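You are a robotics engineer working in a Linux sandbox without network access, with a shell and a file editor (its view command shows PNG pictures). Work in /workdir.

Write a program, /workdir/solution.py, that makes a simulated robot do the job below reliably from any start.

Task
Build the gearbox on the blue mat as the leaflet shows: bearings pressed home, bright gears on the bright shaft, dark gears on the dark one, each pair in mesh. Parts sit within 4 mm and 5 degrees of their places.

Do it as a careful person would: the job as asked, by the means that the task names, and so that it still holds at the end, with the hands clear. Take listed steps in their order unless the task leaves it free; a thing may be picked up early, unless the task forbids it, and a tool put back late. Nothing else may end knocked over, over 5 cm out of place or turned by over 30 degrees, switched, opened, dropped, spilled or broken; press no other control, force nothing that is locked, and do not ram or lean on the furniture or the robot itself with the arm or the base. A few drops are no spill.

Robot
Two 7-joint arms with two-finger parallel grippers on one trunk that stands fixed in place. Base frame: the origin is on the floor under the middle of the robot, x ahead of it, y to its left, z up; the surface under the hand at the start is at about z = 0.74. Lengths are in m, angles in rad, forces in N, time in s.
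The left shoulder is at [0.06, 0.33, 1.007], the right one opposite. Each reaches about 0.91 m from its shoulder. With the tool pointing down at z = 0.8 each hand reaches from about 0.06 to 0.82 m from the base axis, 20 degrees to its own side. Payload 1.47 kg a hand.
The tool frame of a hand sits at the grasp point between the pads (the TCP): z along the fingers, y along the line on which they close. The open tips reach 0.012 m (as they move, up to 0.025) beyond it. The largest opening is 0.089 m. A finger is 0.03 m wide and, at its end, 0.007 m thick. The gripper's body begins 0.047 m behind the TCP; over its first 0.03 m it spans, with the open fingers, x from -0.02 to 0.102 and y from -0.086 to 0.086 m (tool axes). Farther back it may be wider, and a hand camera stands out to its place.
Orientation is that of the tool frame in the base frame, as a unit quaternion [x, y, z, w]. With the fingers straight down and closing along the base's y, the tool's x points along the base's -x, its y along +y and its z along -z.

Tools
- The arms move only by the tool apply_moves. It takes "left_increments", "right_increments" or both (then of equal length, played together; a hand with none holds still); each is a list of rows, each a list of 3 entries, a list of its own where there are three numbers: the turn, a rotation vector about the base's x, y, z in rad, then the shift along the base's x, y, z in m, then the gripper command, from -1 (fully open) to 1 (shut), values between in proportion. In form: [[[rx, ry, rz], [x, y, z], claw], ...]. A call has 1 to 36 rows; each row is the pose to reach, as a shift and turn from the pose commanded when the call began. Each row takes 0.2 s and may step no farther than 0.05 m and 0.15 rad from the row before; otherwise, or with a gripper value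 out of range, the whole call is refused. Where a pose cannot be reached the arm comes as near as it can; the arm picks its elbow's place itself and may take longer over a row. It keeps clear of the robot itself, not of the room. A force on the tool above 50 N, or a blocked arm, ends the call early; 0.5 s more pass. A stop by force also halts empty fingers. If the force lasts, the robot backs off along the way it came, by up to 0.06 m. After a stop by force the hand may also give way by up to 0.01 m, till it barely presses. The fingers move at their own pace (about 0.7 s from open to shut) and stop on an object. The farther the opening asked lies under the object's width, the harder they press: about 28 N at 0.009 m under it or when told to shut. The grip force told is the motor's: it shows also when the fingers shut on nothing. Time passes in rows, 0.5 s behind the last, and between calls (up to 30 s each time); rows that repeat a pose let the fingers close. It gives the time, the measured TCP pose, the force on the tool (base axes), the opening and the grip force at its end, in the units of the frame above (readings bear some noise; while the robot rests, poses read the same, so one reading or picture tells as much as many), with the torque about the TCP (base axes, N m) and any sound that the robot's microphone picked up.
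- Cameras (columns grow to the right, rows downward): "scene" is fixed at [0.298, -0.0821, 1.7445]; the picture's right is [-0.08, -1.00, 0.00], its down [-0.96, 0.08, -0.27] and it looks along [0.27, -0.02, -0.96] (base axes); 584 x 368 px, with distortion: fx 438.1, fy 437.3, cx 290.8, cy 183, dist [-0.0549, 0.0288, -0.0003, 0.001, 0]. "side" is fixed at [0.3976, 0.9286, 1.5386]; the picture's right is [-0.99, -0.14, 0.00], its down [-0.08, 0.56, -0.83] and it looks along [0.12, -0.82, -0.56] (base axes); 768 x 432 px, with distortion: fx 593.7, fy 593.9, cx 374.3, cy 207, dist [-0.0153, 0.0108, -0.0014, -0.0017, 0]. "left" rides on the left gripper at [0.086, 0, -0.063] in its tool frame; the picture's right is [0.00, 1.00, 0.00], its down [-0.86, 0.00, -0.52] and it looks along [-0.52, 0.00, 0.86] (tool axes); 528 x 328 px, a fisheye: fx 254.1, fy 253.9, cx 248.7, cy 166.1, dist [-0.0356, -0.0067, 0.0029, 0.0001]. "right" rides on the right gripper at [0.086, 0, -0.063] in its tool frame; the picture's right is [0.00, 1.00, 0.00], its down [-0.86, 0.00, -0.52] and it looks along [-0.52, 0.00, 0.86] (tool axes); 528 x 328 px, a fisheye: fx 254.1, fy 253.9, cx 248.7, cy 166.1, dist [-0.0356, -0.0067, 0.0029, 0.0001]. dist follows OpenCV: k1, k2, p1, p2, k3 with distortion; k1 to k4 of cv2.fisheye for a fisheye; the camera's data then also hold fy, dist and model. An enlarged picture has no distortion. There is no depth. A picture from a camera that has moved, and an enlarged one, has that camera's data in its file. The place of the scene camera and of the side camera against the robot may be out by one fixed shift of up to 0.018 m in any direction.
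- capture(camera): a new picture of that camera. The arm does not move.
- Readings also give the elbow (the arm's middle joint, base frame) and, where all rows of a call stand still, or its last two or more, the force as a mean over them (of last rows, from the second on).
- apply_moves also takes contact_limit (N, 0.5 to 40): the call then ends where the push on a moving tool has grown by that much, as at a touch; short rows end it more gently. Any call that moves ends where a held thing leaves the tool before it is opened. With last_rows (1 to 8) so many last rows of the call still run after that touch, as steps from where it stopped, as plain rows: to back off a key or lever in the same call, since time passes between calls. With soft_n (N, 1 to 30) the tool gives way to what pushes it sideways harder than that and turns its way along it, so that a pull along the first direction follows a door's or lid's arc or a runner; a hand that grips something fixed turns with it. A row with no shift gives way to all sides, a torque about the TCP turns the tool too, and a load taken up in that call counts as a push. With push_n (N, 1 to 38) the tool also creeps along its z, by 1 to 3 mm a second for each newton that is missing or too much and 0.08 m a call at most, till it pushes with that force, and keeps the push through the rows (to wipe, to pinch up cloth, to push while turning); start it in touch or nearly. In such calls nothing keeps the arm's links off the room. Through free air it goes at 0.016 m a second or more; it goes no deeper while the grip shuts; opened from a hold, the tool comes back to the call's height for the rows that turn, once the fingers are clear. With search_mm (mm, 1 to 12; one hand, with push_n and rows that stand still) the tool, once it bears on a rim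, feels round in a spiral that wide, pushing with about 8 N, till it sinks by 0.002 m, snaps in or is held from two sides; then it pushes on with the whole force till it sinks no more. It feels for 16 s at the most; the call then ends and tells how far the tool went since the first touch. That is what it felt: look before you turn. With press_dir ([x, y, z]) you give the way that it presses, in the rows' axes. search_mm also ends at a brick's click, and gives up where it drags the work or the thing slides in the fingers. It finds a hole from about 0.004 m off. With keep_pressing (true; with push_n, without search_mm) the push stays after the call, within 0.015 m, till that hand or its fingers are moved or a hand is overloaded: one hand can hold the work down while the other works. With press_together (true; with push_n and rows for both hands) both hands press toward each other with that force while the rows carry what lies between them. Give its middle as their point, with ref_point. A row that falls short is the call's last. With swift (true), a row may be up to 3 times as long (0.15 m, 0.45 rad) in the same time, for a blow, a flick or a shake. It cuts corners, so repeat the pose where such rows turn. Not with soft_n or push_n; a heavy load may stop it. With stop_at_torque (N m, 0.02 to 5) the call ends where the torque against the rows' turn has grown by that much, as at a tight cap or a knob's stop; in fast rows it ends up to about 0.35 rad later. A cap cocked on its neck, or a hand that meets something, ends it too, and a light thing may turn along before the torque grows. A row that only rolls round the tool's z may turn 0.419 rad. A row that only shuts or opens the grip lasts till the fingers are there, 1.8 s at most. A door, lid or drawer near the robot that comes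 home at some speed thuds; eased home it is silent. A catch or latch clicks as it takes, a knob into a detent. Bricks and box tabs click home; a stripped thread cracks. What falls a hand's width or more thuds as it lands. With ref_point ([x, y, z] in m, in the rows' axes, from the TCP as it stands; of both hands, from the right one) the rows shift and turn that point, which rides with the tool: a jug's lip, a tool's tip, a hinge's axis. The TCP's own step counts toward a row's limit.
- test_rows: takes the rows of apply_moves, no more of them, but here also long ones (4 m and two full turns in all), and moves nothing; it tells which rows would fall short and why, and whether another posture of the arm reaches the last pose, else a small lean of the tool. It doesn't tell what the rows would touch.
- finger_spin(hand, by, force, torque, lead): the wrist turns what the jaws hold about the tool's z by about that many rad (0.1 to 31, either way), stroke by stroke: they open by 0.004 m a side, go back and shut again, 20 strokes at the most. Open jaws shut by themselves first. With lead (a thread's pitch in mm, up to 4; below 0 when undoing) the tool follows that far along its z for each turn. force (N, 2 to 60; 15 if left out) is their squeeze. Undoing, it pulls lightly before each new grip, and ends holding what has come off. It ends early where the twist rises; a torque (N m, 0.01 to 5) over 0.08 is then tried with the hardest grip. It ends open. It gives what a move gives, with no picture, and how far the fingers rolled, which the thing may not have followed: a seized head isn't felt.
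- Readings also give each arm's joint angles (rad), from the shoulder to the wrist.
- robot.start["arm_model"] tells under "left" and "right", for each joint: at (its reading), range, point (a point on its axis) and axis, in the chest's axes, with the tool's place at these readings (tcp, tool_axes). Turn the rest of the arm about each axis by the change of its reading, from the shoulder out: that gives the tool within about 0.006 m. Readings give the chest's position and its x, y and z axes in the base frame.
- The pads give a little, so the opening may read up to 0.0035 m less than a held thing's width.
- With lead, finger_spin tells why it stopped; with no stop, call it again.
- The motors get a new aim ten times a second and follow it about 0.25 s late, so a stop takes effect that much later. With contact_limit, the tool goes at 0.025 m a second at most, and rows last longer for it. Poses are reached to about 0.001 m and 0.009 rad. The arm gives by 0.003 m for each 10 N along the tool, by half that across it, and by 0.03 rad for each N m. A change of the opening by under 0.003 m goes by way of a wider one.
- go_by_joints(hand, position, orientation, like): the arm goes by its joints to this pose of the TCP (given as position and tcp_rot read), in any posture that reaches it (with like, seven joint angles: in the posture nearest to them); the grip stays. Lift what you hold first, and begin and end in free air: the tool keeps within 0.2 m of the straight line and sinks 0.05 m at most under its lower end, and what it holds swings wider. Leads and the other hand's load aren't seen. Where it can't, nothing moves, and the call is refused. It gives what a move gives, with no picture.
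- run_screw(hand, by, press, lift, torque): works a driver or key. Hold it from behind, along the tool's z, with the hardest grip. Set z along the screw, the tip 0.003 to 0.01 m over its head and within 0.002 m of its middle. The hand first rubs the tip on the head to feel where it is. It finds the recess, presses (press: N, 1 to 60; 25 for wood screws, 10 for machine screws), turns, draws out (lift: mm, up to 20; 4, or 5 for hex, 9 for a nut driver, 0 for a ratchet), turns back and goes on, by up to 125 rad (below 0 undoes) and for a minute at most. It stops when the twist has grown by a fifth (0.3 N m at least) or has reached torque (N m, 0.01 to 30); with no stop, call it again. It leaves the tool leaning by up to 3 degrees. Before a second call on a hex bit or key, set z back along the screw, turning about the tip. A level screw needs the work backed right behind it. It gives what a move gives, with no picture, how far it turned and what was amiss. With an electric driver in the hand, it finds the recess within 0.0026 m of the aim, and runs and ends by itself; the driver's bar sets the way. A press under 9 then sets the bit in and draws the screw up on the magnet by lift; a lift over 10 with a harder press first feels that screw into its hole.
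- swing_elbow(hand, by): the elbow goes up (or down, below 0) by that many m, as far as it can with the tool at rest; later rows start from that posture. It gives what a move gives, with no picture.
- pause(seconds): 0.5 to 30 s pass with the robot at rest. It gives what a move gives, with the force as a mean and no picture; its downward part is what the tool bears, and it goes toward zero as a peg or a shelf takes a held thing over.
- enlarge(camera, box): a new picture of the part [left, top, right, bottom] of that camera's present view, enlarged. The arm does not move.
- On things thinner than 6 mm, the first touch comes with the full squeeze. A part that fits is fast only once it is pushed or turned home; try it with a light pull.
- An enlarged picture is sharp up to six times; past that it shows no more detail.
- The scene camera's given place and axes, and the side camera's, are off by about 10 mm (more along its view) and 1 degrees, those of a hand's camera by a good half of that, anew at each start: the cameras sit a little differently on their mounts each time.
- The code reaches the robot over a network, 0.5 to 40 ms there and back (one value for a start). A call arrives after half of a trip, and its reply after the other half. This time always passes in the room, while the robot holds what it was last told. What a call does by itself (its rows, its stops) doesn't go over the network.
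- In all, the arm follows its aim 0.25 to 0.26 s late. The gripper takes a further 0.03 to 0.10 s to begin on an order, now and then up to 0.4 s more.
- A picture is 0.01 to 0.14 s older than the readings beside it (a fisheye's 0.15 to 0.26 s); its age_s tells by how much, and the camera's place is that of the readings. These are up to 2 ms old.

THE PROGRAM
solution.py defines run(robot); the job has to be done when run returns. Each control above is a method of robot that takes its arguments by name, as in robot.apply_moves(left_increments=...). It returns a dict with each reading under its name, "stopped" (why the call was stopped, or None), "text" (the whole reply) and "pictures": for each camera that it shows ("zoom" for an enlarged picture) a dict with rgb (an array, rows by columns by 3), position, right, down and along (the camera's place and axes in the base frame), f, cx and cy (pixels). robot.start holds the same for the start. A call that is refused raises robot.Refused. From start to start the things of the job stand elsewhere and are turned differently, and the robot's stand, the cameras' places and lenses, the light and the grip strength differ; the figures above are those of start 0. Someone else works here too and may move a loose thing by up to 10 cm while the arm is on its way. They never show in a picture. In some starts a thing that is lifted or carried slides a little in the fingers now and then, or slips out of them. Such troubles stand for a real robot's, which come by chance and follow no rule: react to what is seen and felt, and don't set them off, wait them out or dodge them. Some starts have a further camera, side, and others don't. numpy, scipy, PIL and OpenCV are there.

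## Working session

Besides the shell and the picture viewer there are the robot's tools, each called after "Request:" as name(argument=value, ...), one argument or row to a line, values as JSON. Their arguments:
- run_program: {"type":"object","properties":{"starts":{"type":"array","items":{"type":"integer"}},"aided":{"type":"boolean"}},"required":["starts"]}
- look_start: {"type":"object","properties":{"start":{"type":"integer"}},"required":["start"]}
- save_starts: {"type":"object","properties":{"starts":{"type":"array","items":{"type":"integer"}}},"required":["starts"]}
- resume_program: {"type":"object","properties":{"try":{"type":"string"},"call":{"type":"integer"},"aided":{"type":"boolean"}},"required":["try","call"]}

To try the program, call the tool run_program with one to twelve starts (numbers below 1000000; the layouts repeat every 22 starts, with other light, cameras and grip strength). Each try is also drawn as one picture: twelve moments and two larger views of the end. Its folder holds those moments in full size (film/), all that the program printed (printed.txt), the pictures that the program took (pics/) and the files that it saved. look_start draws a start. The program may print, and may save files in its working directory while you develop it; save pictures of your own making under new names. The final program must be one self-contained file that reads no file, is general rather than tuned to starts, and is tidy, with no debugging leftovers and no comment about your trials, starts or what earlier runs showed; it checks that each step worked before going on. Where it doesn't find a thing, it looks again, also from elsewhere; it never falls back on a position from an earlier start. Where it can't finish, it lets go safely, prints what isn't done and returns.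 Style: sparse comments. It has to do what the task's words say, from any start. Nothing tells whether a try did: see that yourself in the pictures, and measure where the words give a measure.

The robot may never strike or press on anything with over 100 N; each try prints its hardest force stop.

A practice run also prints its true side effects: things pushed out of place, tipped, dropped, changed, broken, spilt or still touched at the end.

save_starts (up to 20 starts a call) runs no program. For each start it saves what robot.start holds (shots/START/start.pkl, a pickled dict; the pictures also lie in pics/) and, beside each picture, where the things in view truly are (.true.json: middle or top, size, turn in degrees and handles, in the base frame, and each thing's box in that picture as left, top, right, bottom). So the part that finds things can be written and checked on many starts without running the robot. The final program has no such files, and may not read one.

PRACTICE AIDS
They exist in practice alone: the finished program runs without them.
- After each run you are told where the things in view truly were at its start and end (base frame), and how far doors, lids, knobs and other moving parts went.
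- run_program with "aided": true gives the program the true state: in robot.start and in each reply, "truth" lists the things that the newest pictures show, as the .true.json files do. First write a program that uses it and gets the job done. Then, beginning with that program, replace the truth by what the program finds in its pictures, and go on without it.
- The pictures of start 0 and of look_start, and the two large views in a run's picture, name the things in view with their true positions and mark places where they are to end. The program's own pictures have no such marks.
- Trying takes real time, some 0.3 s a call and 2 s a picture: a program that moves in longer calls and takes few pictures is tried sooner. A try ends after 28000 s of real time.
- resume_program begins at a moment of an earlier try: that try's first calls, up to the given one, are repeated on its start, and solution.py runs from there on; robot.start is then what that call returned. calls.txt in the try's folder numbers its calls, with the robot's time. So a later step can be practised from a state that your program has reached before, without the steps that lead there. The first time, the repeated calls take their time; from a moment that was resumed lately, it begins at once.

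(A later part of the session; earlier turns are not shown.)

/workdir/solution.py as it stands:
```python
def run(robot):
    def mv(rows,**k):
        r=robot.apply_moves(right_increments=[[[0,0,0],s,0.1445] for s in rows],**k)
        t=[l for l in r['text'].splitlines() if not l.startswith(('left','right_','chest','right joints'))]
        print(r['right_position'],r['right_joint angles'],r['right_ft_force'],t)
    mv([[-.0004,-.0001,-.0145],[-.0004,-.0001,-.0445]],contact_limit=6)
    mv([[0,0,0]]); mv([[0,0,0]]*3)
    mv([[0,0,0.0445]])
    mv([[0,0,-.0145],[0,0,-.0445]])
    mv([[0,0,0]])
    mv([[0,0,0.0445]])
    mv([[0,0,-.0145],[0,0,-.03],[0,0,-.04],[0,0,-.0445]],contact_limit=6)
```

```bash
cd /workdir && cat src/plan.py src/job.py
```

```text
YAWS = around(48)
RELEASE = 0.0045


@dataclass
class Stroke:
    """A pose that the tool goes straight down to."""
    cost: float
    position: np.ndarray
    rotation: np.ndarray
    joints: np.ndarray
    rise: float
    opening: float
    drop: float = 0.0


@dataclass
class Plan:
    cost: float
    arm: Arm
    width: float
    pick: Stroke
    place: Stroke
    target: Part


def clearances(bench, positions, rotations, hand, heights, without=None):
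    """For each pose and each height over it: the least gap between the hand and anything else."""
    centres = placed(hand, positions, rotations)[:, None] + heights[:, None, None] * UP
    return (bench.gap(centres, without) - hand[:, 3] - 0.002 * (hand[:, 3] > 0)).min(-1)


def tightness(gaps):
    return 2.5 * np.clip(1 - gaps / 0.005, 0, 1) ** 2


def best_stroke(arm, costs, positions, rotations, rise, limit):
    """The cheapest of these poses that the arm can work at: its cost, index and posture."""
    best = limit, None, None
    for index in np.argsort(costs):
        if costs[index] >= best[0]:
            break
        stroke = arm.stroke(positions[index], rotations[index], rise)
        if stroke and costs[index] + 0.6 * stroke[1] < best[0]:
            best = costs[index] + 0.6 * stroke[1], index, stroke[0]
    return best


def grips(part):
    """Ways to take a part: cost, width, opening, pitch, yaws, and a point of the pads with the place it goes to."""
    kind, ways = part.kind, []
    for (rank, (radius, bite)), (fine, margin) in itertools.product(enumerate(kind.holds), enumerate((0.01, 0.0055, 0.0035))):
        width = 2 * radius * MM
        base, tip = 0.3 * rank + 0.5 * fine ** 2, tip_length(width)
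        if part.upright or not kind.slender:
            for pitch, shift in itertools.product((0, 0.12, 0.25, 0.4, 0.55, 0.7), (0, 4, -4, 8, -8)):
                if bite - (14 - shift) * math.sin(pitch) > 1.3:
                    ways += [(base + 1.6 * pitch + 0.006 * shift ** 2, width, width + margin, sign * pitch, YAWS,
                              np.array([sign * shift * MM, 0, tip]), part.at(bite)) for sign in ((1, -1) if pitch else (1,))]
        else:
            yaw, floor = math.atan2(part.axis[1], part.axis[0]), part.at(kind.height / 2)[2] - kind.radius * MM
            for pitch, along in itertools.product((-1.05, -0.9, -0.75, -0.6, 0.45, 0.6), (0, 6, 11)):
                if bite + along < kind.height - 2:
                    ways.append((base + abs(abs(pitch) - 0.85) + 0.03 * abs(along - 6), width, width + margin + 0.004, pitch,
                                 np.array([yaw + math.pi * (pitch > 0)]), np.array([math.copysign(0.014, pitch), 0, tip]),
                                 at_height(part.at(bite + along), floor + 0.002)))
    return sorted(ways, key=lambda way: way[0])


def plan_place(arm, held, width, target, most_drop, limit=9.0, near=None):
    """How to lower a held part to target; it may have to be let go up to most_drop above."""
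    bench = arm.bench
    rotations = hand_rotation(YAWS, math.atan2(-held.axis[0], -held.axis[2]))
    positions = target.foot - rotations @ held.foot
    hand = np.concatenate([hand_balls(width + RELEASE), hand_balls(width)[:42]])
    heights = np.array([0, 1.5, 3, 4.5, 6, 7.5, 9, 11, 14, 20, 30, 45, 65, 90]) * MM
    gaps = np.minimum.accumulate(clearances(bench, positions, rotations, hand, heights)[:, ::-1], 1)[:, ::-1]
    options = np.where(gaps[:, :7] > 0.0006, heights[:7] * 120 + 0.5 * tightness(gaps[:, 3:10]), np.inf)
    options[:, heights[:7] > most_drop] = np.inf
    drops, costs = heights[options.argmin(1)], options.min(1)
    if near is not None:
        costs += 0.08 * norm(rotations[..., 0] - near[:, 0])
    rise = max(bench.skyline(target.foot) + 0.018 - target.foot[2], 0.045)
    cost, index, joints = best_stroke(arm, costs, positions, rotations, rise, limit)
    if index is None:
        return None
    return Stroke(cost, positions[index], rotations[index], joints, rise, width + RELEASE, drops[index])


def plan_move(arm, part, target, most_drop, most_lean, limit=9.0):
    """The best way for an arm to take a part and bring it to target, or None."""
    bench, best, places = arm.bench, None, {}
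    for base, width, opening, pitch, yaws, point, goal in grips(part):
        if base >= limit:
            break
        rotations = hand_rotation(yaws, pitch)
        positions = goal - rotations @ point
        held = part.relative(positions[0], rotations[0])
        rise = max(0.045, part.at(part.kind.height)[2] + 0.018 - goal[2])
        within = arm.kinematics.in_reach(positions, rotations)
        key = (width, *held.foot.round(4), *held.axis.round(3))
        if math.acos(min(-held.axis[2], 1)) > most_lean or not within.any() or places.get(key, True) is None:
            continue
        positions, rotations = positions[within], rotations[within]
        hand = np.concatenate([hand_balls(opening), hand_balls(width)[:42]])
        gaps = clearances(bench, positions, rotations, hand, np.array([0, 0.005, 0.018, 0.032, rise]), part)
        costs = np.where(gaps.min(1) > 0.0007, base + tightness(gaps[:, 1:].min(1)), np.inf)
        if costs.min() >= limit:
            continue
        eyes = positions + rise * UP + rotations @ CAMERA_PLACE
        costs += 0.8 * bench.hidden(part.ring(*part.kind.marks[0], 6)[0][:, None], eyes, part).mean(0)
        costs += 0.05 * norm(rotations[..., 0] - arm.rotation[:, 0])
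        cost, index, joints = best_stroke(arm, costs, positions, rotations, rise, limit)
        if index is None:
            continue
        if key not in places:
            places[key] = plan_place(arm, held, width, target, most_drop, limit - base, rotations[index])
        place = places[key]
        if place and cost + place.cost < limit:
            best = Plan(cost + place.cost, arm, width, Stroke(cost, positions[index], rotations[index], joints, rise, opening), place, target)
            limit = best.cost - 0.25
    return best
@dataclass(frozen=True)
class Step:
    """One part's place in mm: its foot when home, where it enters, and how far it may sink by itself."""
    kind: Kind
    place: tuple
    foot: float
    mouth: float
    drop: float


def gear_pair(level):
    return [Step(BRIGHT_GEARS[level], BRIGHT_SEAT, 45 + 12 * level, 124, 9), Step(DARK_GEARS[level], DARK_SEAT, 45 + 12 * level, 114, 9)]


STEPS = [Step(BEARING, BRIGHT_SEAT, 32, 38, 7.5), Step(BEARING, DARK_SEAT, 32, 38, 7.5),
         Step(BRIGHT_SHAFT, BRIGHT_SEAT, 22, 42, 3), Step(DARK_SHAFT, DARK_SEAT, 22, 42, 3), Step(SPINDLE, SPINDLE_HOLE, 22, 38, 6),
         *gear_pair(0), Step(PINION, SPINDLE_HOLE, 45, 84, 9), *gear_pair(1), *gear_pair(2), *gear_pair(3),
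         Step(COLLAR, BRIGHT_SEAT, 93, 124, 6), Step(COLLAR, DARK_SEAT, 93, 114, 6), Step(DRUM, DRUM_HOLE, 22, 38, 6),
         *(Step(DOWEL, hole, 45, RIM, 3) for hole in DOWEL_HOLES)]
PARKS = {"left": (np.array([0.3, 0.45, 1.05]), hand_rotation(1.0)), "right": (np.array([0.36, -0.27, 1.03]), hand_rotation(3.5))}
OVERVIEWS = ((0.5, -0.25, 6.0), (0.5, 0.05, 0.2), (0.4, -0.1, 0.3), (0.55, -0.1, 3.0), (0.5, -0.2, 1.6))


class Job:
    def __init__(self, robot):
        self.bench = Bench()
        self.right, self.left = Arm(robot, "right", self.bench), Arm(robot, "left", self.bench)
        self.right.other, self.left.other = self.left, self.right
        self.todo = list(STEPS)
        self.recent = []

    # ---- getting to know the bench

    def park(self, arm):
        if not arm.parked:
            arm.travel(*PARKS[arm.side])
            arm.parked = True

    def use(self, arm):
        self.park(arm.other)
        if not arm.calibrated:
            self.calibrate(arm)
        return arm

    def calibrate(self, arm):
        bench, pictures = self.bench, []
        arm.set_opening(0.0)
        for _ in range(7):
            picture = arm.view(bench.case.spot((15, -2), RIM + 3), 0.13, 0.28, [each.eye for each in pictures])
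            pictures += [picture] if picture else []
            if len(pictures) >= (4 if arm is self.right else 3):
                case, fits = calibrate(pictures, bench.case)
                trace("calibrated", arm.side, case.pose * 1e3, fits, arm.camera.mount * 1e3)
                pictures = [each for each, count in zip(pictures, fits) if count >= 6]
                if len(pictures) == len(fits):
                    arm.calibrated = True
                    if arm is self.right:
                        bench.set_case(case)
                        self.recent = pictures
                    return
        raise Trouble(f"the {arm.side} camera could not be matched to the case")

    def find_bench(self):
        bench, arm, pictures, best = self.bench, self.right, [], (0, None)
        self.park(self.left)
        arm.set_opening(0.0)
        for x, y, yaw in OVERVIEWS:
            arm.travel(np.array([x, y, 1.12]), hand_rotation(yaw, 0.1))
            pictures.append(arm.picture())
            if best[0] < 0.35:
                best = max(best, locate(pictures[-1:], rim_outline(), np.array([0.62, -0.1, TABLE]), 0.4, 0.002, around(90)), key=lambda fit: fit[0])
            if len(pictures) > 1 and best[0] > 0.35:
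                break
        if best[0] < 0.25:
            raise Trouble("the case was not found")
        bench.set_case(best[1])
        self.calibrate(arm)
        bench.mat = settle(pictures, mat_outline(), bench.mat, (6, 4, 2))
        bench.leaflet = settle(pictures, leaflet_outline(), bench.leaflet, (8, 5, 3, 2))
        score, rack = locate(pictures, rack_outline(), bench.mat.pose, 0.4, 0.002, around(90))
        bench.rack = settle(pictures, rack_outline(), rack, (2, 1.5))
        picture = arm.view(bench.rack.spot((0, 0), 28), 0.14, 0.36)
        if picture:
            bench.rack = settle([picture], rack_outline(), bench.rack, (6, 3, 2))
            self.recent.append(picture)
        trace("bench", best[0], score, (bench.mat.pose - bench.case.pose) * 1e3, (bench.leaflet.pose - bench.case.pose) * 1e3, bench.rack.pose * 1e3)

    def wanted(self):
        return [step.kind for step in self.todo]

    def missing(self, kinds):
        found = [part.kind for part in self.bench.loose if part.sure]
        return [kind for kind in dict.fromkeys(kinds) if found.count(kind) < kinds.count(kind)]

    def observe(self, picture):
        recheck(self.bench, picture)
        discover(self.bench, picture, standing_guesses(self.bench, picture, list(dict.fromkeys(self.wanted()))))
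        trace("loose", self.bench)

    def look(self, target, radius, distance, unlike=(), without=None, arms=None):
        for arm in arms or (self.right, self.left):
            for farther in (0, 0.07):
                if arm.kinematics.in_reach(target + (distance - 0.1) * UP, hand_rotation(around(16), 0.5)).any():
                    picture = self.use(arm).view(target, radius, distance + farther, unlike, without)
                    if picture:
                        self.observe(picture)
                        return picture
        return None

    def look_at(self, part, arms=None):
        unlike = [] if part.sure else [eye for _, eye in part.sights]
        target = part.at(part.kind.height * (0.6 if part.kind.height > 40 else 1) + 1)
        return self.look(target, 0.095, 0.23 + 0.0004 * part.kind.height, unlike, part, arms)

    def search(self, kinds, focus=None, most_views=30):
        """Looks over the table, first round focus, till all of these kinds are found."""
        bench, pictures, doubted = self.bench, [], []
        cells = square_grid(bench.mat.spot((-100, 0)), 0.42, 0.02)
        support = bench.support(cells)
        cells = cells + (np.nan_to_num(support)[..., None] + 14) * MM * UP
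        ahead = -MAT_HALF[0] - bench.mat.local(cells)[0]
        interest = np.isfinite(support) * np.clip(1.2 - ahead / 180, 0, 1) * (abs(bench.mat.local(cells)[1]) < MAT_HALF[1] + 30)
        if focus is not None:
            interest *= 0.1 + np.exp(-(norm((cells - focus)[..., :2]) / 0.13) ** 2)
        unseen = np.ones(interest.shape)

        def note(picture):
            pictures.append(picture)
            sight = picture.eye - cells
            shown = (interest > 0) & (norm(sight) < 0.5) & (unit(sight)[..., 2] > 0.65) & picture.past_fingers(cells)
            shown &= picture.shows(picture.project(cells), 30) & picture.shows(picture.project(cells + 0.05 * UP), 10)
            shown[shown] = ~bench.hidden(cells[shown], picture.eye)
            unseen[shown] *= 0.15

        for picture in self.recent:
            note(picture)
        self.recent, searched = [], 0
        for view in range(most_views):
            lacking = self.missing(kinds)
            if not lacking:
                return True
            open_share = (interest * unseen).sum() / interest.sum()
            if open_share < 0.2 or focus is not None:
                for picture in pictures[searched:]:
                    discover(bench, picture, lying_guesses(bench, picture, [kind for kind in lacking if kind.slender]))
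                searched = len(pictures)
            doubts = [part for part in bench.loose if part.kind in lacking and not part.sure and doubted.count(part) < 2]
            trace("search", view, open_share, [kind.name for kind in lacking], len(doubts))
            if doubts and (open_share < 0.2 or focus is not None or len(doubts) >= len(lacking)):
                doubted.append(max(doubts, key=lambda part: part.score))
                picture = self.look_at(doubted[-1])
            else:
                wide = open_share > 0.08 and focus is None
                gain = cv2.GaussianBlur(interest * unseen ** 2, (0, 0), 3.5 if wide else 2) * np.isfinite(support)
                target = cells[np.unravel_index((gain / (1 + norm(cells - self.right.position))).argmax(), gain.shape)]
                unseen *= 1 - 0.6 * np.exp(-(norm(cells - target) / 0.07) ** 2)
                unlike = [each.eye for each in pictures if norm(each.middle() - target) < 0.1]
                picture = self.look(target, 0.2 if wide else 0.14, 0.37 if wide else 0.3, unlike)
            if picture:
                note(picture)
        return not self.missing(kinds)

    # ---- handling a part

    def home(self, step):
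        return Part(step.kind, self.bench.case.spot(step.place, step.foot), UP)

    def plan(self, part, step):
        """Straight to its place if that can be done well, else to a spot from which it can."""
        lean = 0.9 if part.kind.height > 40 else 0.3
        best = plan_move(self.right, part, self.home(step), step.drop * MM, lean, 6.0)
        spot = self.bench.free_spot(part.kind)
        for arm, penalty in ((self.right, 2.0), (self.left, 3.0)):
            if norm(spot.foot - part.foot) > 0.02 and (best is None or best.cost > penalty):
                relay = plan_move(arm, part, spot, 0.0015, 1.2, best.cost - penalty if best else 9.0)
                best = replace(relay, cost=relay.cost + penalty) if relay else best
        return best

    def choose(self, step):
        """A part for the step, just looked at, and how to move it."""
        bench, focus = self.bench, None
        for _ in range(6):
            if not self.search([step.kind], focus):
                raise Trouble("it was not found")
            parts = [part for part in bench.loose if part.kind == step.kind and part.sure]
            part = min(parts, key=lambda each: norm(each.foot - self.home(step).foot) - each.score / 2 + self.failures.count(each))
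            sights, focus = len(part.sights), part.foot
            picture = self.look_at(part, None if self.right.kinematics.in_reach(part.foot, hand_rotation(YAWS, 0.4)).any() else [self.left])
            self.recent = [picture] if picture else []
            if part in bench.loose:
                plan = self.plan(part, step)
                trace("plan", part, plan, len(part.sights) - sights)
                if plan:
                    return part, plan
                self.failures.append(part)
                raise Trouble("there is no room to take hold of it")
        raise Trouble("it did not stay where it was seen")

    def pick(self, part, plan):
        arm, stroke, bench = self.use(plan.arm), plan.pick, self.bench
        planned = part.centre
        arm.set_opening(stroke.opening)
        arm.travel(stroke.position + stroke.rise * UP, stroke.rotation, stroke.joints)
        picture = arm.picture(part.centre, 0.03 + 0.0005 * part.kind.height)
        found = sighted(bench, part, picture, part)
        trace("hover", found, found and (found.centre - planned) * 1e3)
        if found and found.score < 0.2:
            bench.loose.remove(part)
            raise Trouble("it has been moved")
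        if found:
            part.foot, part.axis = found.foot, found.axis
        shift = stroke.position + part.centre - planned - arm.pose()[0]
        free = max(-shift[2] - 0.03, 0) if part.kind.height < 40 else 0
        if arm.slide(at_height(shift, -free), (shift[2] + free) * UP, contact_limit=6):
            trace("blocked", arm.pose()[0] - stroke.position)
            if arm.pose()[0][2] - stroke.position[2] > 0.002:
                arm.slide(0.04 * UP)
                raise Trouble("the fingers met something on the way down")
        held = part.relative(*arm.pose())
        arm.set_opening(max(plan.width - 0.01, 0))
        width = float(arm.read("grip_width"))
        trace("gripped", width * 1e3, plan.width * 1e3, held.foot * 1e3, arm.read("ft_force"))
        if not -0.0035 < width - plan.width < 0.002:
            arm.set_opening(stroke.opening)
            arm.slide(stroke.rise * UP)
            raise Trouble("the fingers did not close on it")
        bench.loose.remove(part)
        arm.held, arm.width = Part(part.kind, held.foot * [1, 0, 1], unit(held.axis * [1, 0, 1])), plan.width
        self.load_picture(arm)
        self.lift(arm, stroke.rise)

    def load_picture(self, arm):
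        kind = arm.held.kind
        return arm.picture(arm.load().at(kind.height * 0.65), 0.008 + max(0.0004 * kind.height, 0.001 * kind.radius))

    def lift(self, arm, least):
        hand = arm.balls()
        for rise in (0.14, 0.1, 0.07, least):
            gaps = clearances(self.bench, arm.position[None], arm.rotation[None], hand, np.linspace(least, rise, 4))
            if rise <= least or (gaps.min() > min(0.01, gaps[0, 0] - 0.001) and arm.stroke(arm.position, arm.rotation, rise)):
                break
        if arm.slide((0.006 * UP, 0.003), (max(rise, least) - 0.006) * UP):
            raise Trouble(f"the lift was stopped: {arm.reply['stopped']}")

    def check_load(self, arm):
        """Measures how the part sits in the fingers."""
        picture = self.load_picture(arm)
        load, (_, rotation) = arm.load(), arm.pose()
        x, y, z = rotation.T
        freedoms = np.array([[*(0.002 * x), 0, 0, 0], [*(0.002 * z), 0, 0, 0], [*(0.001 * y), 0, 0, 0], [0, 0, 0, *(0.03 * y)]])
        found = sighted(self.bench, load, picture, span=0.006, freedoms=freedoms)
        trace("load", found, found and (found.relative(*arm.pose()).foot - arm.held.foot) * 1e3, found and (found.axis - load.axis) @ rotation * 57.3)
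        if float(arm.read("grip_width")) < arm.width - 0.005:
            raise Trouble("it slipped out of the fingers")

    def case_offset(self, arm, picture):
        """How far the case lies from where it is thought to be, as seen in this one picture."""
        points, tangents = self.bench.case.lay(*joined(rim_holes()))
        rays = points[:, None] + unit(picture.eye - points)[:, None] * RAY_STOPS[:, None]
        shown = picture.shows(picture.project(points), 8) & picture.past_fingers(points) & (arm.load().gap(rays).min(1) > 0.001)
        shown &= ~self.bench.hidden(points, picture.eye)
        if shown.sum() < 40:
            return np.zeros(3)
        offset = fit_edges([picture], lambda shift, _: (points[shown] + shift, tangents[shown]), np.zeros(3), np.full(3, 0.001), (6, 3, 2))
        support = picture.edge_support(points[shown] + offset, tangents[shown], 0.0005).mean()
        trace("case offset", offset * 1e3, offset @ arm.rotation * 1e3, shown.sum(), support)
        return offset if support > 0.5 and norm(offset) < 0.003 else np.zeros(3)

    def lower(self, arm, goal, mouth, gentle):
        """Lowers the held part's foot to goal, slowly where it enters; gives how far it stopped short."""
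        shift = goal - arm.load().foot
        before = min(arm.load().foot[2] - mouth - 0.002, -shift[2])
        slow = min(0.005, -shift[2] - max(before, 0))
        legs = [at_height(shift, -max(before, 0) / 2), -max(before, 0) / 2 * UP, (-slow * UP, 0.001), (shift[2] + max(before, 0) + slow) * UP]
        stopped = arm.slide(*legs, contact_limit=gentle)
        short = arm.load().foot[2] - goal[2]
        trace("lowered", bool(stopped), short * 1e3, arm.read("ft_force") @ arm.rotation)
        if float(arm.read("grip_width")) < arm.width - 0.005:
            raise Trouble("it slipped out of the fingers")
        return short

    def insert(self, arm, stroke, step):
        target = self.home(step)
        mouth = self.bench.case.spot(step.place, step.mouth)[2]
        arm.slide((mouth + 0.012 - arm.load().foot[2]) * UP)
        self.check_load(arm)
        picture = arm.picture(at_height(target.foot, max(mouth, target.foot[2] + 0.02)), 0.085)
        offset = self.case_offset(arm, picture)
        goal, mouth = target.foot + offset + (stroke.drop or -0.0007) * UP, mouth + offset[2]
        short = self.lower(arm, goal, mouth, 3 if step.kind is DOWEL else 5)
        for _ in range(4):
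            foot = arm.load().foot
            if short < 0.0025 or (step.kind is BEARING and foot[2] < mouth + 0.003):
                return
            if foot[2] > mouth - 0.0025:
                arm.send([(np.zeros(3), np.zeros(3))] * 2, push_n=10, search_mm=3, press_dir=[0, 0, -1])
                arm.adopt_reading()
                trace("searched", (arm.load().foot - foot) * 1e3)
                goal = at_height(arm.load().foot, goal[2])
            elif step.kind.teeth and short < 0.011:
                swing = 0.5 * math.pi / step.kind.teeth
                turns = [angle * swing * UP for angle in (0.5, 1, 0.5, 0, -0.5, -1, -0.5, 0)]
                arm.send([(turn, -0.0004 * index * UP) for index, turn in enumerate(turns, 1)], ref_point=(foot - arm.pose()[0]).tolist())
                trace("twisted", arm.read("ft_force"))
            if arm.load().foot[2] > goal[2]:
                short = self.lower(arm, goal, 1.0, 10)
            else:
                short = 0
        raise Trouble("it would not go in")

    def release(self, arm, stroke):
        arm.set_opening(stroke.opening)
        arm.held = None
        arm.slide((0.004 * UP, 0.002), (stroke.position[2] + stroke.rise - 0.004 - arm.position[2]) * UP)

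    def carry(self, arm, stroke):
        arm.travel(stroke.position + stroke.rise * UP, stroke.rotation, stroke.joints)

    def stand_down(self, arm, stroke, spot):
        self.carry(arm, stroke)
        self.check_load(arm)
        self.lower(arm, spot.foot - 0.001 * UP, spot.foot[2] + 0.002, 4)
        stood = replace(arm.load(), sights=((0.5, spot.foot + UP),) * 2)
        self.bench.loose.append(replace(stood, foot=at_height(stood.foot, spot.foot[2]), axis=UP))
        self.release(arm, stroke)

    def press(self, place, top):
        """Presses on a bearing or its shaft with the shut finger tips; gives how far above top they stop."""
        arm, point = self.use(self.right), self.bench.case.spot(place, top)
        arm.set_opening(0.0)
        tip = Part(DOWEL, np.array([0, 0, tip_length(0) + 0.002]), -UP)
        stroke = plan_place(arm, tip, 0.0, Part(DOWEL, point, UP), 0, near=arm.rotation)
        if stroke is None:
            raise Trouble("there is no room to press")
        shift = stroke.position + stroke.rise * UP - arm.position
        if norm(shift) > 0.05 or norm(stroke.rotation[:, 0] - arm.rotation[:, 0]) + norm(stroke.rotation[:, 2] - arm.rotation[:, 2]) > 0.01:
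            self.carry(arm, stroke)
        shift = point + tip_length(0) * UP - arm.pose()[0]
        arm.slide(at_height(shift, 0), (shift[2] + 0.012) * UP)
        arm.slide((-0.02 * UP, 0.002), contact_limit=16)
        high = arm.pose()[0][2] - tip_length(0) - point[2]
        trace("pressed", high * 1e3, arm.heard)
        arm.slide((stroke.rise - high) * UP)
        return high

    def seated(self, arm, step):
        """How far above its place the part is seen; None if it is not seen there."""
        target = self.home(step)
        picture = arm.picture(target.at(step.kind.height), 0.05)
        up = np.array([[0, 0, 0.004, 0, 0, 0], [0, 0, 0, 0, 0, 0.001]])
        fits = [sighted(self.bench, target.moved(high * UP), picture, span=0, freedoms=up) for high in np.arange(0, 0.013, 0.002)]
        best = max((fit for fit in fits if fit), key=lambda fit: fit.score, default=None)
        trace("seated", best, best and (best.foot[2] - target.foot[2]) * 1e3)
        return best.foot[2] - target.foot[2] if best and best.score > 0.25 else None

    def attempt(self, step):
        """Moves the step's part once: to its place (True), or to where it can be taken better."""
        part, plan = self.choose(step)
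        arm = plan.arm
        self.pick(part, plan)
        if norm(plan.target.foot - self.home(step).foot) > 1e-6:
            self.stand_down(arm, plan.place, plan.target)
            return False
        self.carry(arm, plan.place)
        self.insert(arm, plan.place, step)
        self.release(arm, plan.place)
        self.seated(arm, step)
        if step.kind is BEARING:
            self.press(step.place, 42)
        self.bench.fitted.append(self.home(step))
        return True

    def recover(self):
        for arm in (self.right, self.left):
            if arm.held is not None and float(arm.read("grip_width")) < arm.width - 0.005:
                arm.held = None
            if arm.held is not None:
                self.lift(arm, 0.045)
                spot = self.bench.free_spot(arm.held.kind)
                stroke = plan_place(arm, arm.held, arm.width, spot, 0.003)
                if stroke is None:
                    raise Trouble("there is nowhere to put it down")
                self.stand_down(arm, stroke, spot)

    def build(self):
        self.failures = []
        self.find_bench()
        for picture in self.recent:
            self.observe(picture)
        self.search(self.wanted())
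        self.bench.surveyed = True
        while self.todo:
            step = self.todo[0]
            for attempt in range(8):
                trace("STEP", step.kind.name, attempt)
                try:
                    if self.attempt(step):
                        break
                except Trouble as trouble:
                    print(f"{step.kind.name}: {trouble}")
                    self.recover()
            else:
                raise Trouble(f"the {step.kind.name} could not be fitted")
            self.todo.pop(0)


def run(robot):
    job = Job(robot)
    try:
        job.build()
        job.park(job.right)
        print("The gearbox is built.")
    except (Trouble, robot.Refused) as trouble:
        print(f"Stopped: {trouble}. Not fitted: {', '.join(step.kind.name for step in job.todo)}.")
```

```bash
cd /workdir && cat off.py mock.py; for f in t pl f v tr dv; do echo "#### $f"; cat tmp/$f.py; done
```

```text
import pickle,sys,glob,json
from PIL import Image
ns=globals()
for f in ('head','util','kin','picture','case','parts','bench','sight','arm','plan','job'):
    try: exec(compile(open(f'/workdir/src/{f}.py').read(),f'src/{f}.py','exec'),ns)
    except FileNotFoundError: pass
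np.set_printoptions(precision=2,suppress=True,linewidth=200,legacy='1.25')
from dev import grid
def load(n,run='016'):
    L=pickle.load(open(f'/workdir/runs/{run}_start{n}/log.pkl','rb')); M={'right':Camera(),'left':Camera()}; out={}
    for e in L: out.setdefault((e['arm'],e['tag']),[]).append(Picture(e,M[e['arm']]))
    return out,M
def cal(n):
    P,M=load(n); c=pickle.load(open(f'/workdir/tmp/cal{n}.pkl','rb')); M['right'].mount=c[0]; M['left'].mount=c[1]; case=Frame(c[2]-[0,0,.054,0])
    fl=case.lay(*circle(np.array([35,-48,FLOOR]),12))[0]
    for a in M: M[a].grey=np.median(np.concatenate([e.sample(e.smooth,e.project(fl)) for e in P[a,'case']]),0)
    return P,case
def bench_for(n,B=None):
    P,c=cal(n); B=B or Bench(); B.set_case(c); B.rack=Frame(pickle.load(open(f'/workdir/tmp/rack{n}.pkl','rb'))); B.loose=[]; B.fitted=[]; return P,B
def rgbplan(p,middle,span,step):
    px=p.project(square_grid(np.array(middle),span,step)); return (np.clip(p.sample(p.smooth,px)**2,0,255)*p.shows(px)[...,None]).astype(np.uint8)
def draw(p,pts,im=None,col=(255,0,255)):
    im=p.rgb.copy() if im is None else im
    for q in p.project(pts):
        if p.shows(q,1): im[int(round(q[1])),int(round(q[0]))]=col
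    return im
def truth(n):
    T={}
    for f in glob.glob(f'/workdir/shots/{n%22}/pics/*.true.json'):
        for t in json.load(open(f))['things']: T[t['name'],tuple(np.round(t['centre'],2))]=t
    return list(T.values())
STARTS=(0,1,9,14,15,29)
def short(g): return g.kind.name.replace('bright','b').replace('dark','d').replace(' gear','').replace(' ','')+('' if g.upright else '~')
def crop(B,p,part,txt,half=None,n=180,known=None):
    q=p.project(part.centre); s=(half or max(part.kind.height*0.6,part.kind.radius*1.5))*MM*p.focus[0]/norm(p.eye-part.centre); h=n//2; k=h/s
    im=cv2.warpAffine(p.rgb,np.array([[k,0,h-k*q[0]],[0,k,h-k*q[1]]]),(n,n),flags=cv2.INTER_CUBIC)
    sh=seen_outline(B,part,p,known); pts=vis(part,p) if sh is None else sh[0]
    for u in (p.project(pts)-q)*k+h:
        if (0<u).all() and (u<n-1).all(): im[int(round(u[1])),int(round(u[0]))]=(255,0,255)
    cv2.putText(im,txt,(2,12),0,0.4,(255,255,0)); return im
KIND={k.name:k for k in KIT}
def runpics(name):
    out=[]; f=open(f'/workdir/runs/{name}/pics.pkl','rb')
    while True:
        try: out.append(pickle.load(f))
        except Exception: return out
_B=None
def state(e):
    """bench, picture, held for a pics.pkl entry"""
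    global _B
    _B=_B or Bench(); B=_B
    B.case,B.mat,B.leaflet,B.rack=[None if f is None else Frame(f) for f in e['frames']]
    mk=lambda t: Part(KIND[t[0]],t[1],t[2],t[3])
    B.loose=[mk(t) for t in e['loose']]; B.fitted=[mk(t) for t in e['fitted']]; B.surveyed=True
    c=Camera(); c.mount,c.grey=e['mount'],e['grey']
    p=Picture(dict(e,rgb=cv2.imdecode(e['jpg'],1)),c,e['opening'])
    return B,p,(mk(e['held']) if e['held'] else None)
def vis(g,p):
    a,_,s=g.outline(p.eye); return a[s>=0]
def things(e):
    T=e.get('truth') or []; return T.get('things',T) if isinstance(T,dict) else T
def trace(*a): pass
import pickle, numpy as np
from scipy.spatial.transform import Rotation as Rot
class Mock:
    """kinematics only, grey pictures"""
    class Refused(Exception): pass
    def __init__(s,n,ns):
        s.ns=ns; s.start=pickle.load(open(f'/workdir/shots/{n}/start.pkl','rb')); s.r={k:v for k,v in s.start.items() if k not in('pictures','arm_model')}; s.calls=0
        s.K={h:ns['Kinematics'](s.start['arm_model'][h],np.array(s.start['chest position']),np.eye(3)) for h in('left','right')}
    def go_by_joints(s,hand,position,orientation,like):
        q0=np.array(s.r[hand+'_joint angles']); s.calls+=1
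        s.r.update({hand+'_position':position,hand+'_tcp_rot':orientation,hand+'_joint angles':like,'time':round(s.r['time']+1.5+abs(q0-like).max()*0.5,1),'stopped':None}); return dict(s.r)
    def apply_moves(s,**k):
        s.calls+=1
        for h in('left','right'):
            rows=k.get(h+'_increments')
            if not rows: continue
            assert len(rows)<=36; P=np.array([[0,0,0]]+[r[1] for r in rows]); assert np.linalg.norm(np.diff(P,axis=0),axis=1).max()<=0.05
            p=np.array(s.r[h+'_position'])+rows[-1][1]; R=Rot.from_quat(s.r[h+'_tcp_rot']).as_matrix()
            q,_=s.K[h].postures(p,R,np.arange(-1.2,1.0,0.02))
            if len(q): s.r[h+'_joint angles']=list(q[abs(q-s.r[h+'_joint angles']).sum(1).argmin()])
            else: print('MOCK: unreachable slide',p)
            s.r.update({h+'_position':list(p),h+'_grip_width':(1-rows[-1][2])/2*0.0888,'time':round(s.r['time']+0.5+0.2*len(rows),1),'stopped':None})
        return dict(s.r)
    def cam(s,h):
        R=Rot.from_quat(s.r[h+'_tcp_rot']).as_matrix(); a=s.ns['CAMERA_AXES']@R.T
        return dict(s.start['pictures'][h],position=np.array(s.r[h+'_position'])+R@s.ns['CAMERA_PLACE'],right=a[0],down=a[1],along=a[2])
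    def capture(s,camera): return {'pictures':{camera:s.cam(camera)}}
    def enlarge(s,camera,box):
        assert 0<=box[0]<box[2]<=528 and 0<=box[1]<box[3]<=328,box
        return {'pictures':{'zoom':s.cam(camera)}}
if __name__=='__main__':
    import sys,os,time
    ns={'__name__':'sol'}; src=open('/workdir/solution.py').read(); os.chdir('/workdir/tmp'); exec(compile(src,'solution.py','exec'),ns); time.sleep=lambda t:0
    for n in sys.argv[1:]: ns['run'](Mock(int(n),ns))
#### t
exec(open('/workdir/off.py').read())
B=Bench(); kinds=list(dict.fromkeys(KIT))
for n in [int(a) for a in sys.argv[1:]] or STARTS:
    P,B=bench_for(n,B); T=truth(n); ps=P['right','case']+P['right','tile']; t=time.time()
    for p in ps: recheck(B,p); discover(B,p,standing_guesses(B,p,kinds))
    t1=time.time()
    if n==9:
        for p in ps: discover(B,p,lying_guesses(B,p,[DRUM]))
    def err(g):
        d=min(T,key=lambda x:norm(np.array(x['centre'])-g.centre)); e=norm((np.array(d['centre'])-g.centre)[:2])*1e3
        return '' if e<1.8 and d['name'].split()[-1]==g.kind.name.split()[-1] else f'({e:.0f})'
    left=list(KIT); [left.remove(g.kind) for g in B.loose if g.kind in left]
    print(n,len(B.loose),round(t1-t),round(time.time()-t1),' '.join(f"{short(g)}:{g.score:.2f}x{len(g.sights)}{'' if g.sure else '?'}{err(g)}" for g in sorted(B.loose,key=lambda g:-g.score)),'missing',[k.name for k in left])
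    pickle.dump([(g.kind.name,g.foot,g.axis,g.score) for g in B.loose],open(f'/workdir/tmp/loose{n}.pkl','wb'))
#### pl
exec(open('/workdir/off.py').read())
def trace(*a): pass
from mock import Mock
B=None
def sf(a): return f"[c{a.cost:.1f} y{math.atan2(-a.rotation[1,0],-a.rotation[0,0])%6.283:.1f} p{math.asin(-a.rotation[2,0]):.2f} d{a.drop*1e3:.1f}]"
for n in [int(a) for a in sys.argv[1:]]:
    J=Job(Mock(n%22,ns)); P,B=bench_for(n,J.bench); B.surveyed=True
    B.loose=[Part(KIND[a],f,x,((s,UP),)*2) for a,f,x,s in pickle.load(open(f'/workdir/tmp/loose{n}.pkl','rb')) if s>0.42]
    for st in STEPS:
        ps=[p for p in B.loose if p.kind==st.kind]
        if ps:
            t=time.time(); pl=J.plan(ps[0],st); B.loose.remove(ps[0])
            print(short(ps[0]),(ps[0].foot[:2]*1e3).round(),pl and (pl.arm.side[0],'relay' if norm(pl.target.foot-J.home(st).foot)>1e-6 else '',sf(pl.pick),sf(pl.place)),round(time.time()-t,1))
        B.fitted.append(J.home(st))
#### f
import sys; sys.path.insert(0,'/workdir')
from off import *
C=[('0',DARK_SHAFT,28,31,(629,-339,752),83),('0',SPINDLE,34,37,(829,-343,749),89),('0',DOWEL,40,43,(507,-283,745),90),('0',COLLAR,54,57,(429,-182,751),90),
('2',SPINDLE,32,35,(606,-355,748),94),('2',DOWEL,50,53,(510,-19,745),90),('5',SPINDLE,33,36,(566,-304,748),94),('5',DOWEL,45,48,(840,-418,745),90),
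('14',BRIGHT_SHAFT,20,23,(769,-257,748),92),('14',DRUM,33,36,(579,-265,756),90),('14',DOWEL,39,42,(534,-270,745),90),('14',DOWEL,45,48,(539,-120,745),90),
('2',BRIGHT_GEARS[0],76,79,(395,30,746),0),('14',COLLAR,56,59,(600,-340,744),0)]
ims=[]
for n in [int(a) for a in sys.argv[1:]] or range(len(C)):
    r,kind,a,b,c,tilt=C[n]; E=runpics('019_start'+r)[a-1:b]; P=[state(e)[1] for e in E]; B=state(E[-1])[0]; c=np.array(c)*MM; out=[]
    for ps in (P[:2],P[2:],P[1:]):
        t=time.time(); G=fallen_guesses(B,ps[0],kind); t1=time.time()
        F=[(i,placed_in_space(B,g,ps)) for i,g in enumerate(G)]; t2=time.time()
        F=sorted([(i,f) for i,f in F if f],key=lambda x:-x[1].score)
        rk=[i for i,g in enumerate(G) if norm(ps[0].project(g.centre)-ps[0].project(c))<20]
        out.append(f"rk{rk} {t1-t:.0f}+{t2-t1:.0f}s "+' '.join(f"[{f.score:.2f} e{norm(f.centre-c)*1e3:.1f} t{math.degrees(math.acos(f.axis[2])):.0f}]" for i,f in F[:2]))
        g=F[0][1] if F else G[0] if G else None
        if g: ims+=[crop(B,p,g,f"{n} {g.score if F else 0:.2f}") for p in ps[:1]]
    print(n,kind.name,tilt,' || '.join(out),flush=True)
grid(ims,9)
#### v
import sys; sys.path.insert(0,'/workdir')
from off import *
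E=runpics(sys.argv[1]); ims=[]
for i in map(int,sys.argv[2:]):
    B,p,h=state(E[i-1]); im=p.rgb.copy()
    if h: im=draw(p,vis(h.carried(*p.tool()),p),im)
    for g in B.loose: im=draw(p,vis(g,p),im,(0,255,255))
    im=cv2.resize(im,None,fx=560/im.shape[1],fy=560/im.shape[1],interpolation=cv2.INTER_AREA); cv2.putText(im,f'p{i}',(4,16),0,0.6,(255,255,0)); ims.append(im)
grid(ims,3)
#### tr
import sys; sys.path.insert(0,'/workdir')
from off import *
E=runpics(sys.argv[1]); last={}
for i,e in enumerate(E,1):
    T=e.get('truth') or []; T=T.get('things',T) if isinstance(T,dict) else T
    for t in T:
        if sys.argv[2] in t['name'] and last.get(t['name'])!=(t['centre'],t['tilt']): print('p',i,'call',e['n'],t['name'],t['centre'],t['tilt'],t['yaw']); last[t['name']]=(t['centre'],t['tilt'])
        elif sys.argv[2] in t['name']: print(' seen',i,end='')
#### dv
import sys; sys.path.insert(0,'/workdir')
from off import *
ims=[]
for a in sys.argv[1:]:
    r,ps=a.split(':'); E=runpics(r if '_' in r else '019_start'+r)
    for i in map(int,ps.split(',')):
        B,p,h=state(E[i-1]); im=cv2.resize(p.rgb,None,fx=380/p.rgb.shape[1],fy=380/p.rgb.shape[1],interpolation=cv2.INTER_AREA); cv2.putText(im,f'{r} p{i} {p.rgb.shape[1]}',(4,16),0,0.5,(255,255,0)); ims.append(im)
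grid(ims,4)
```

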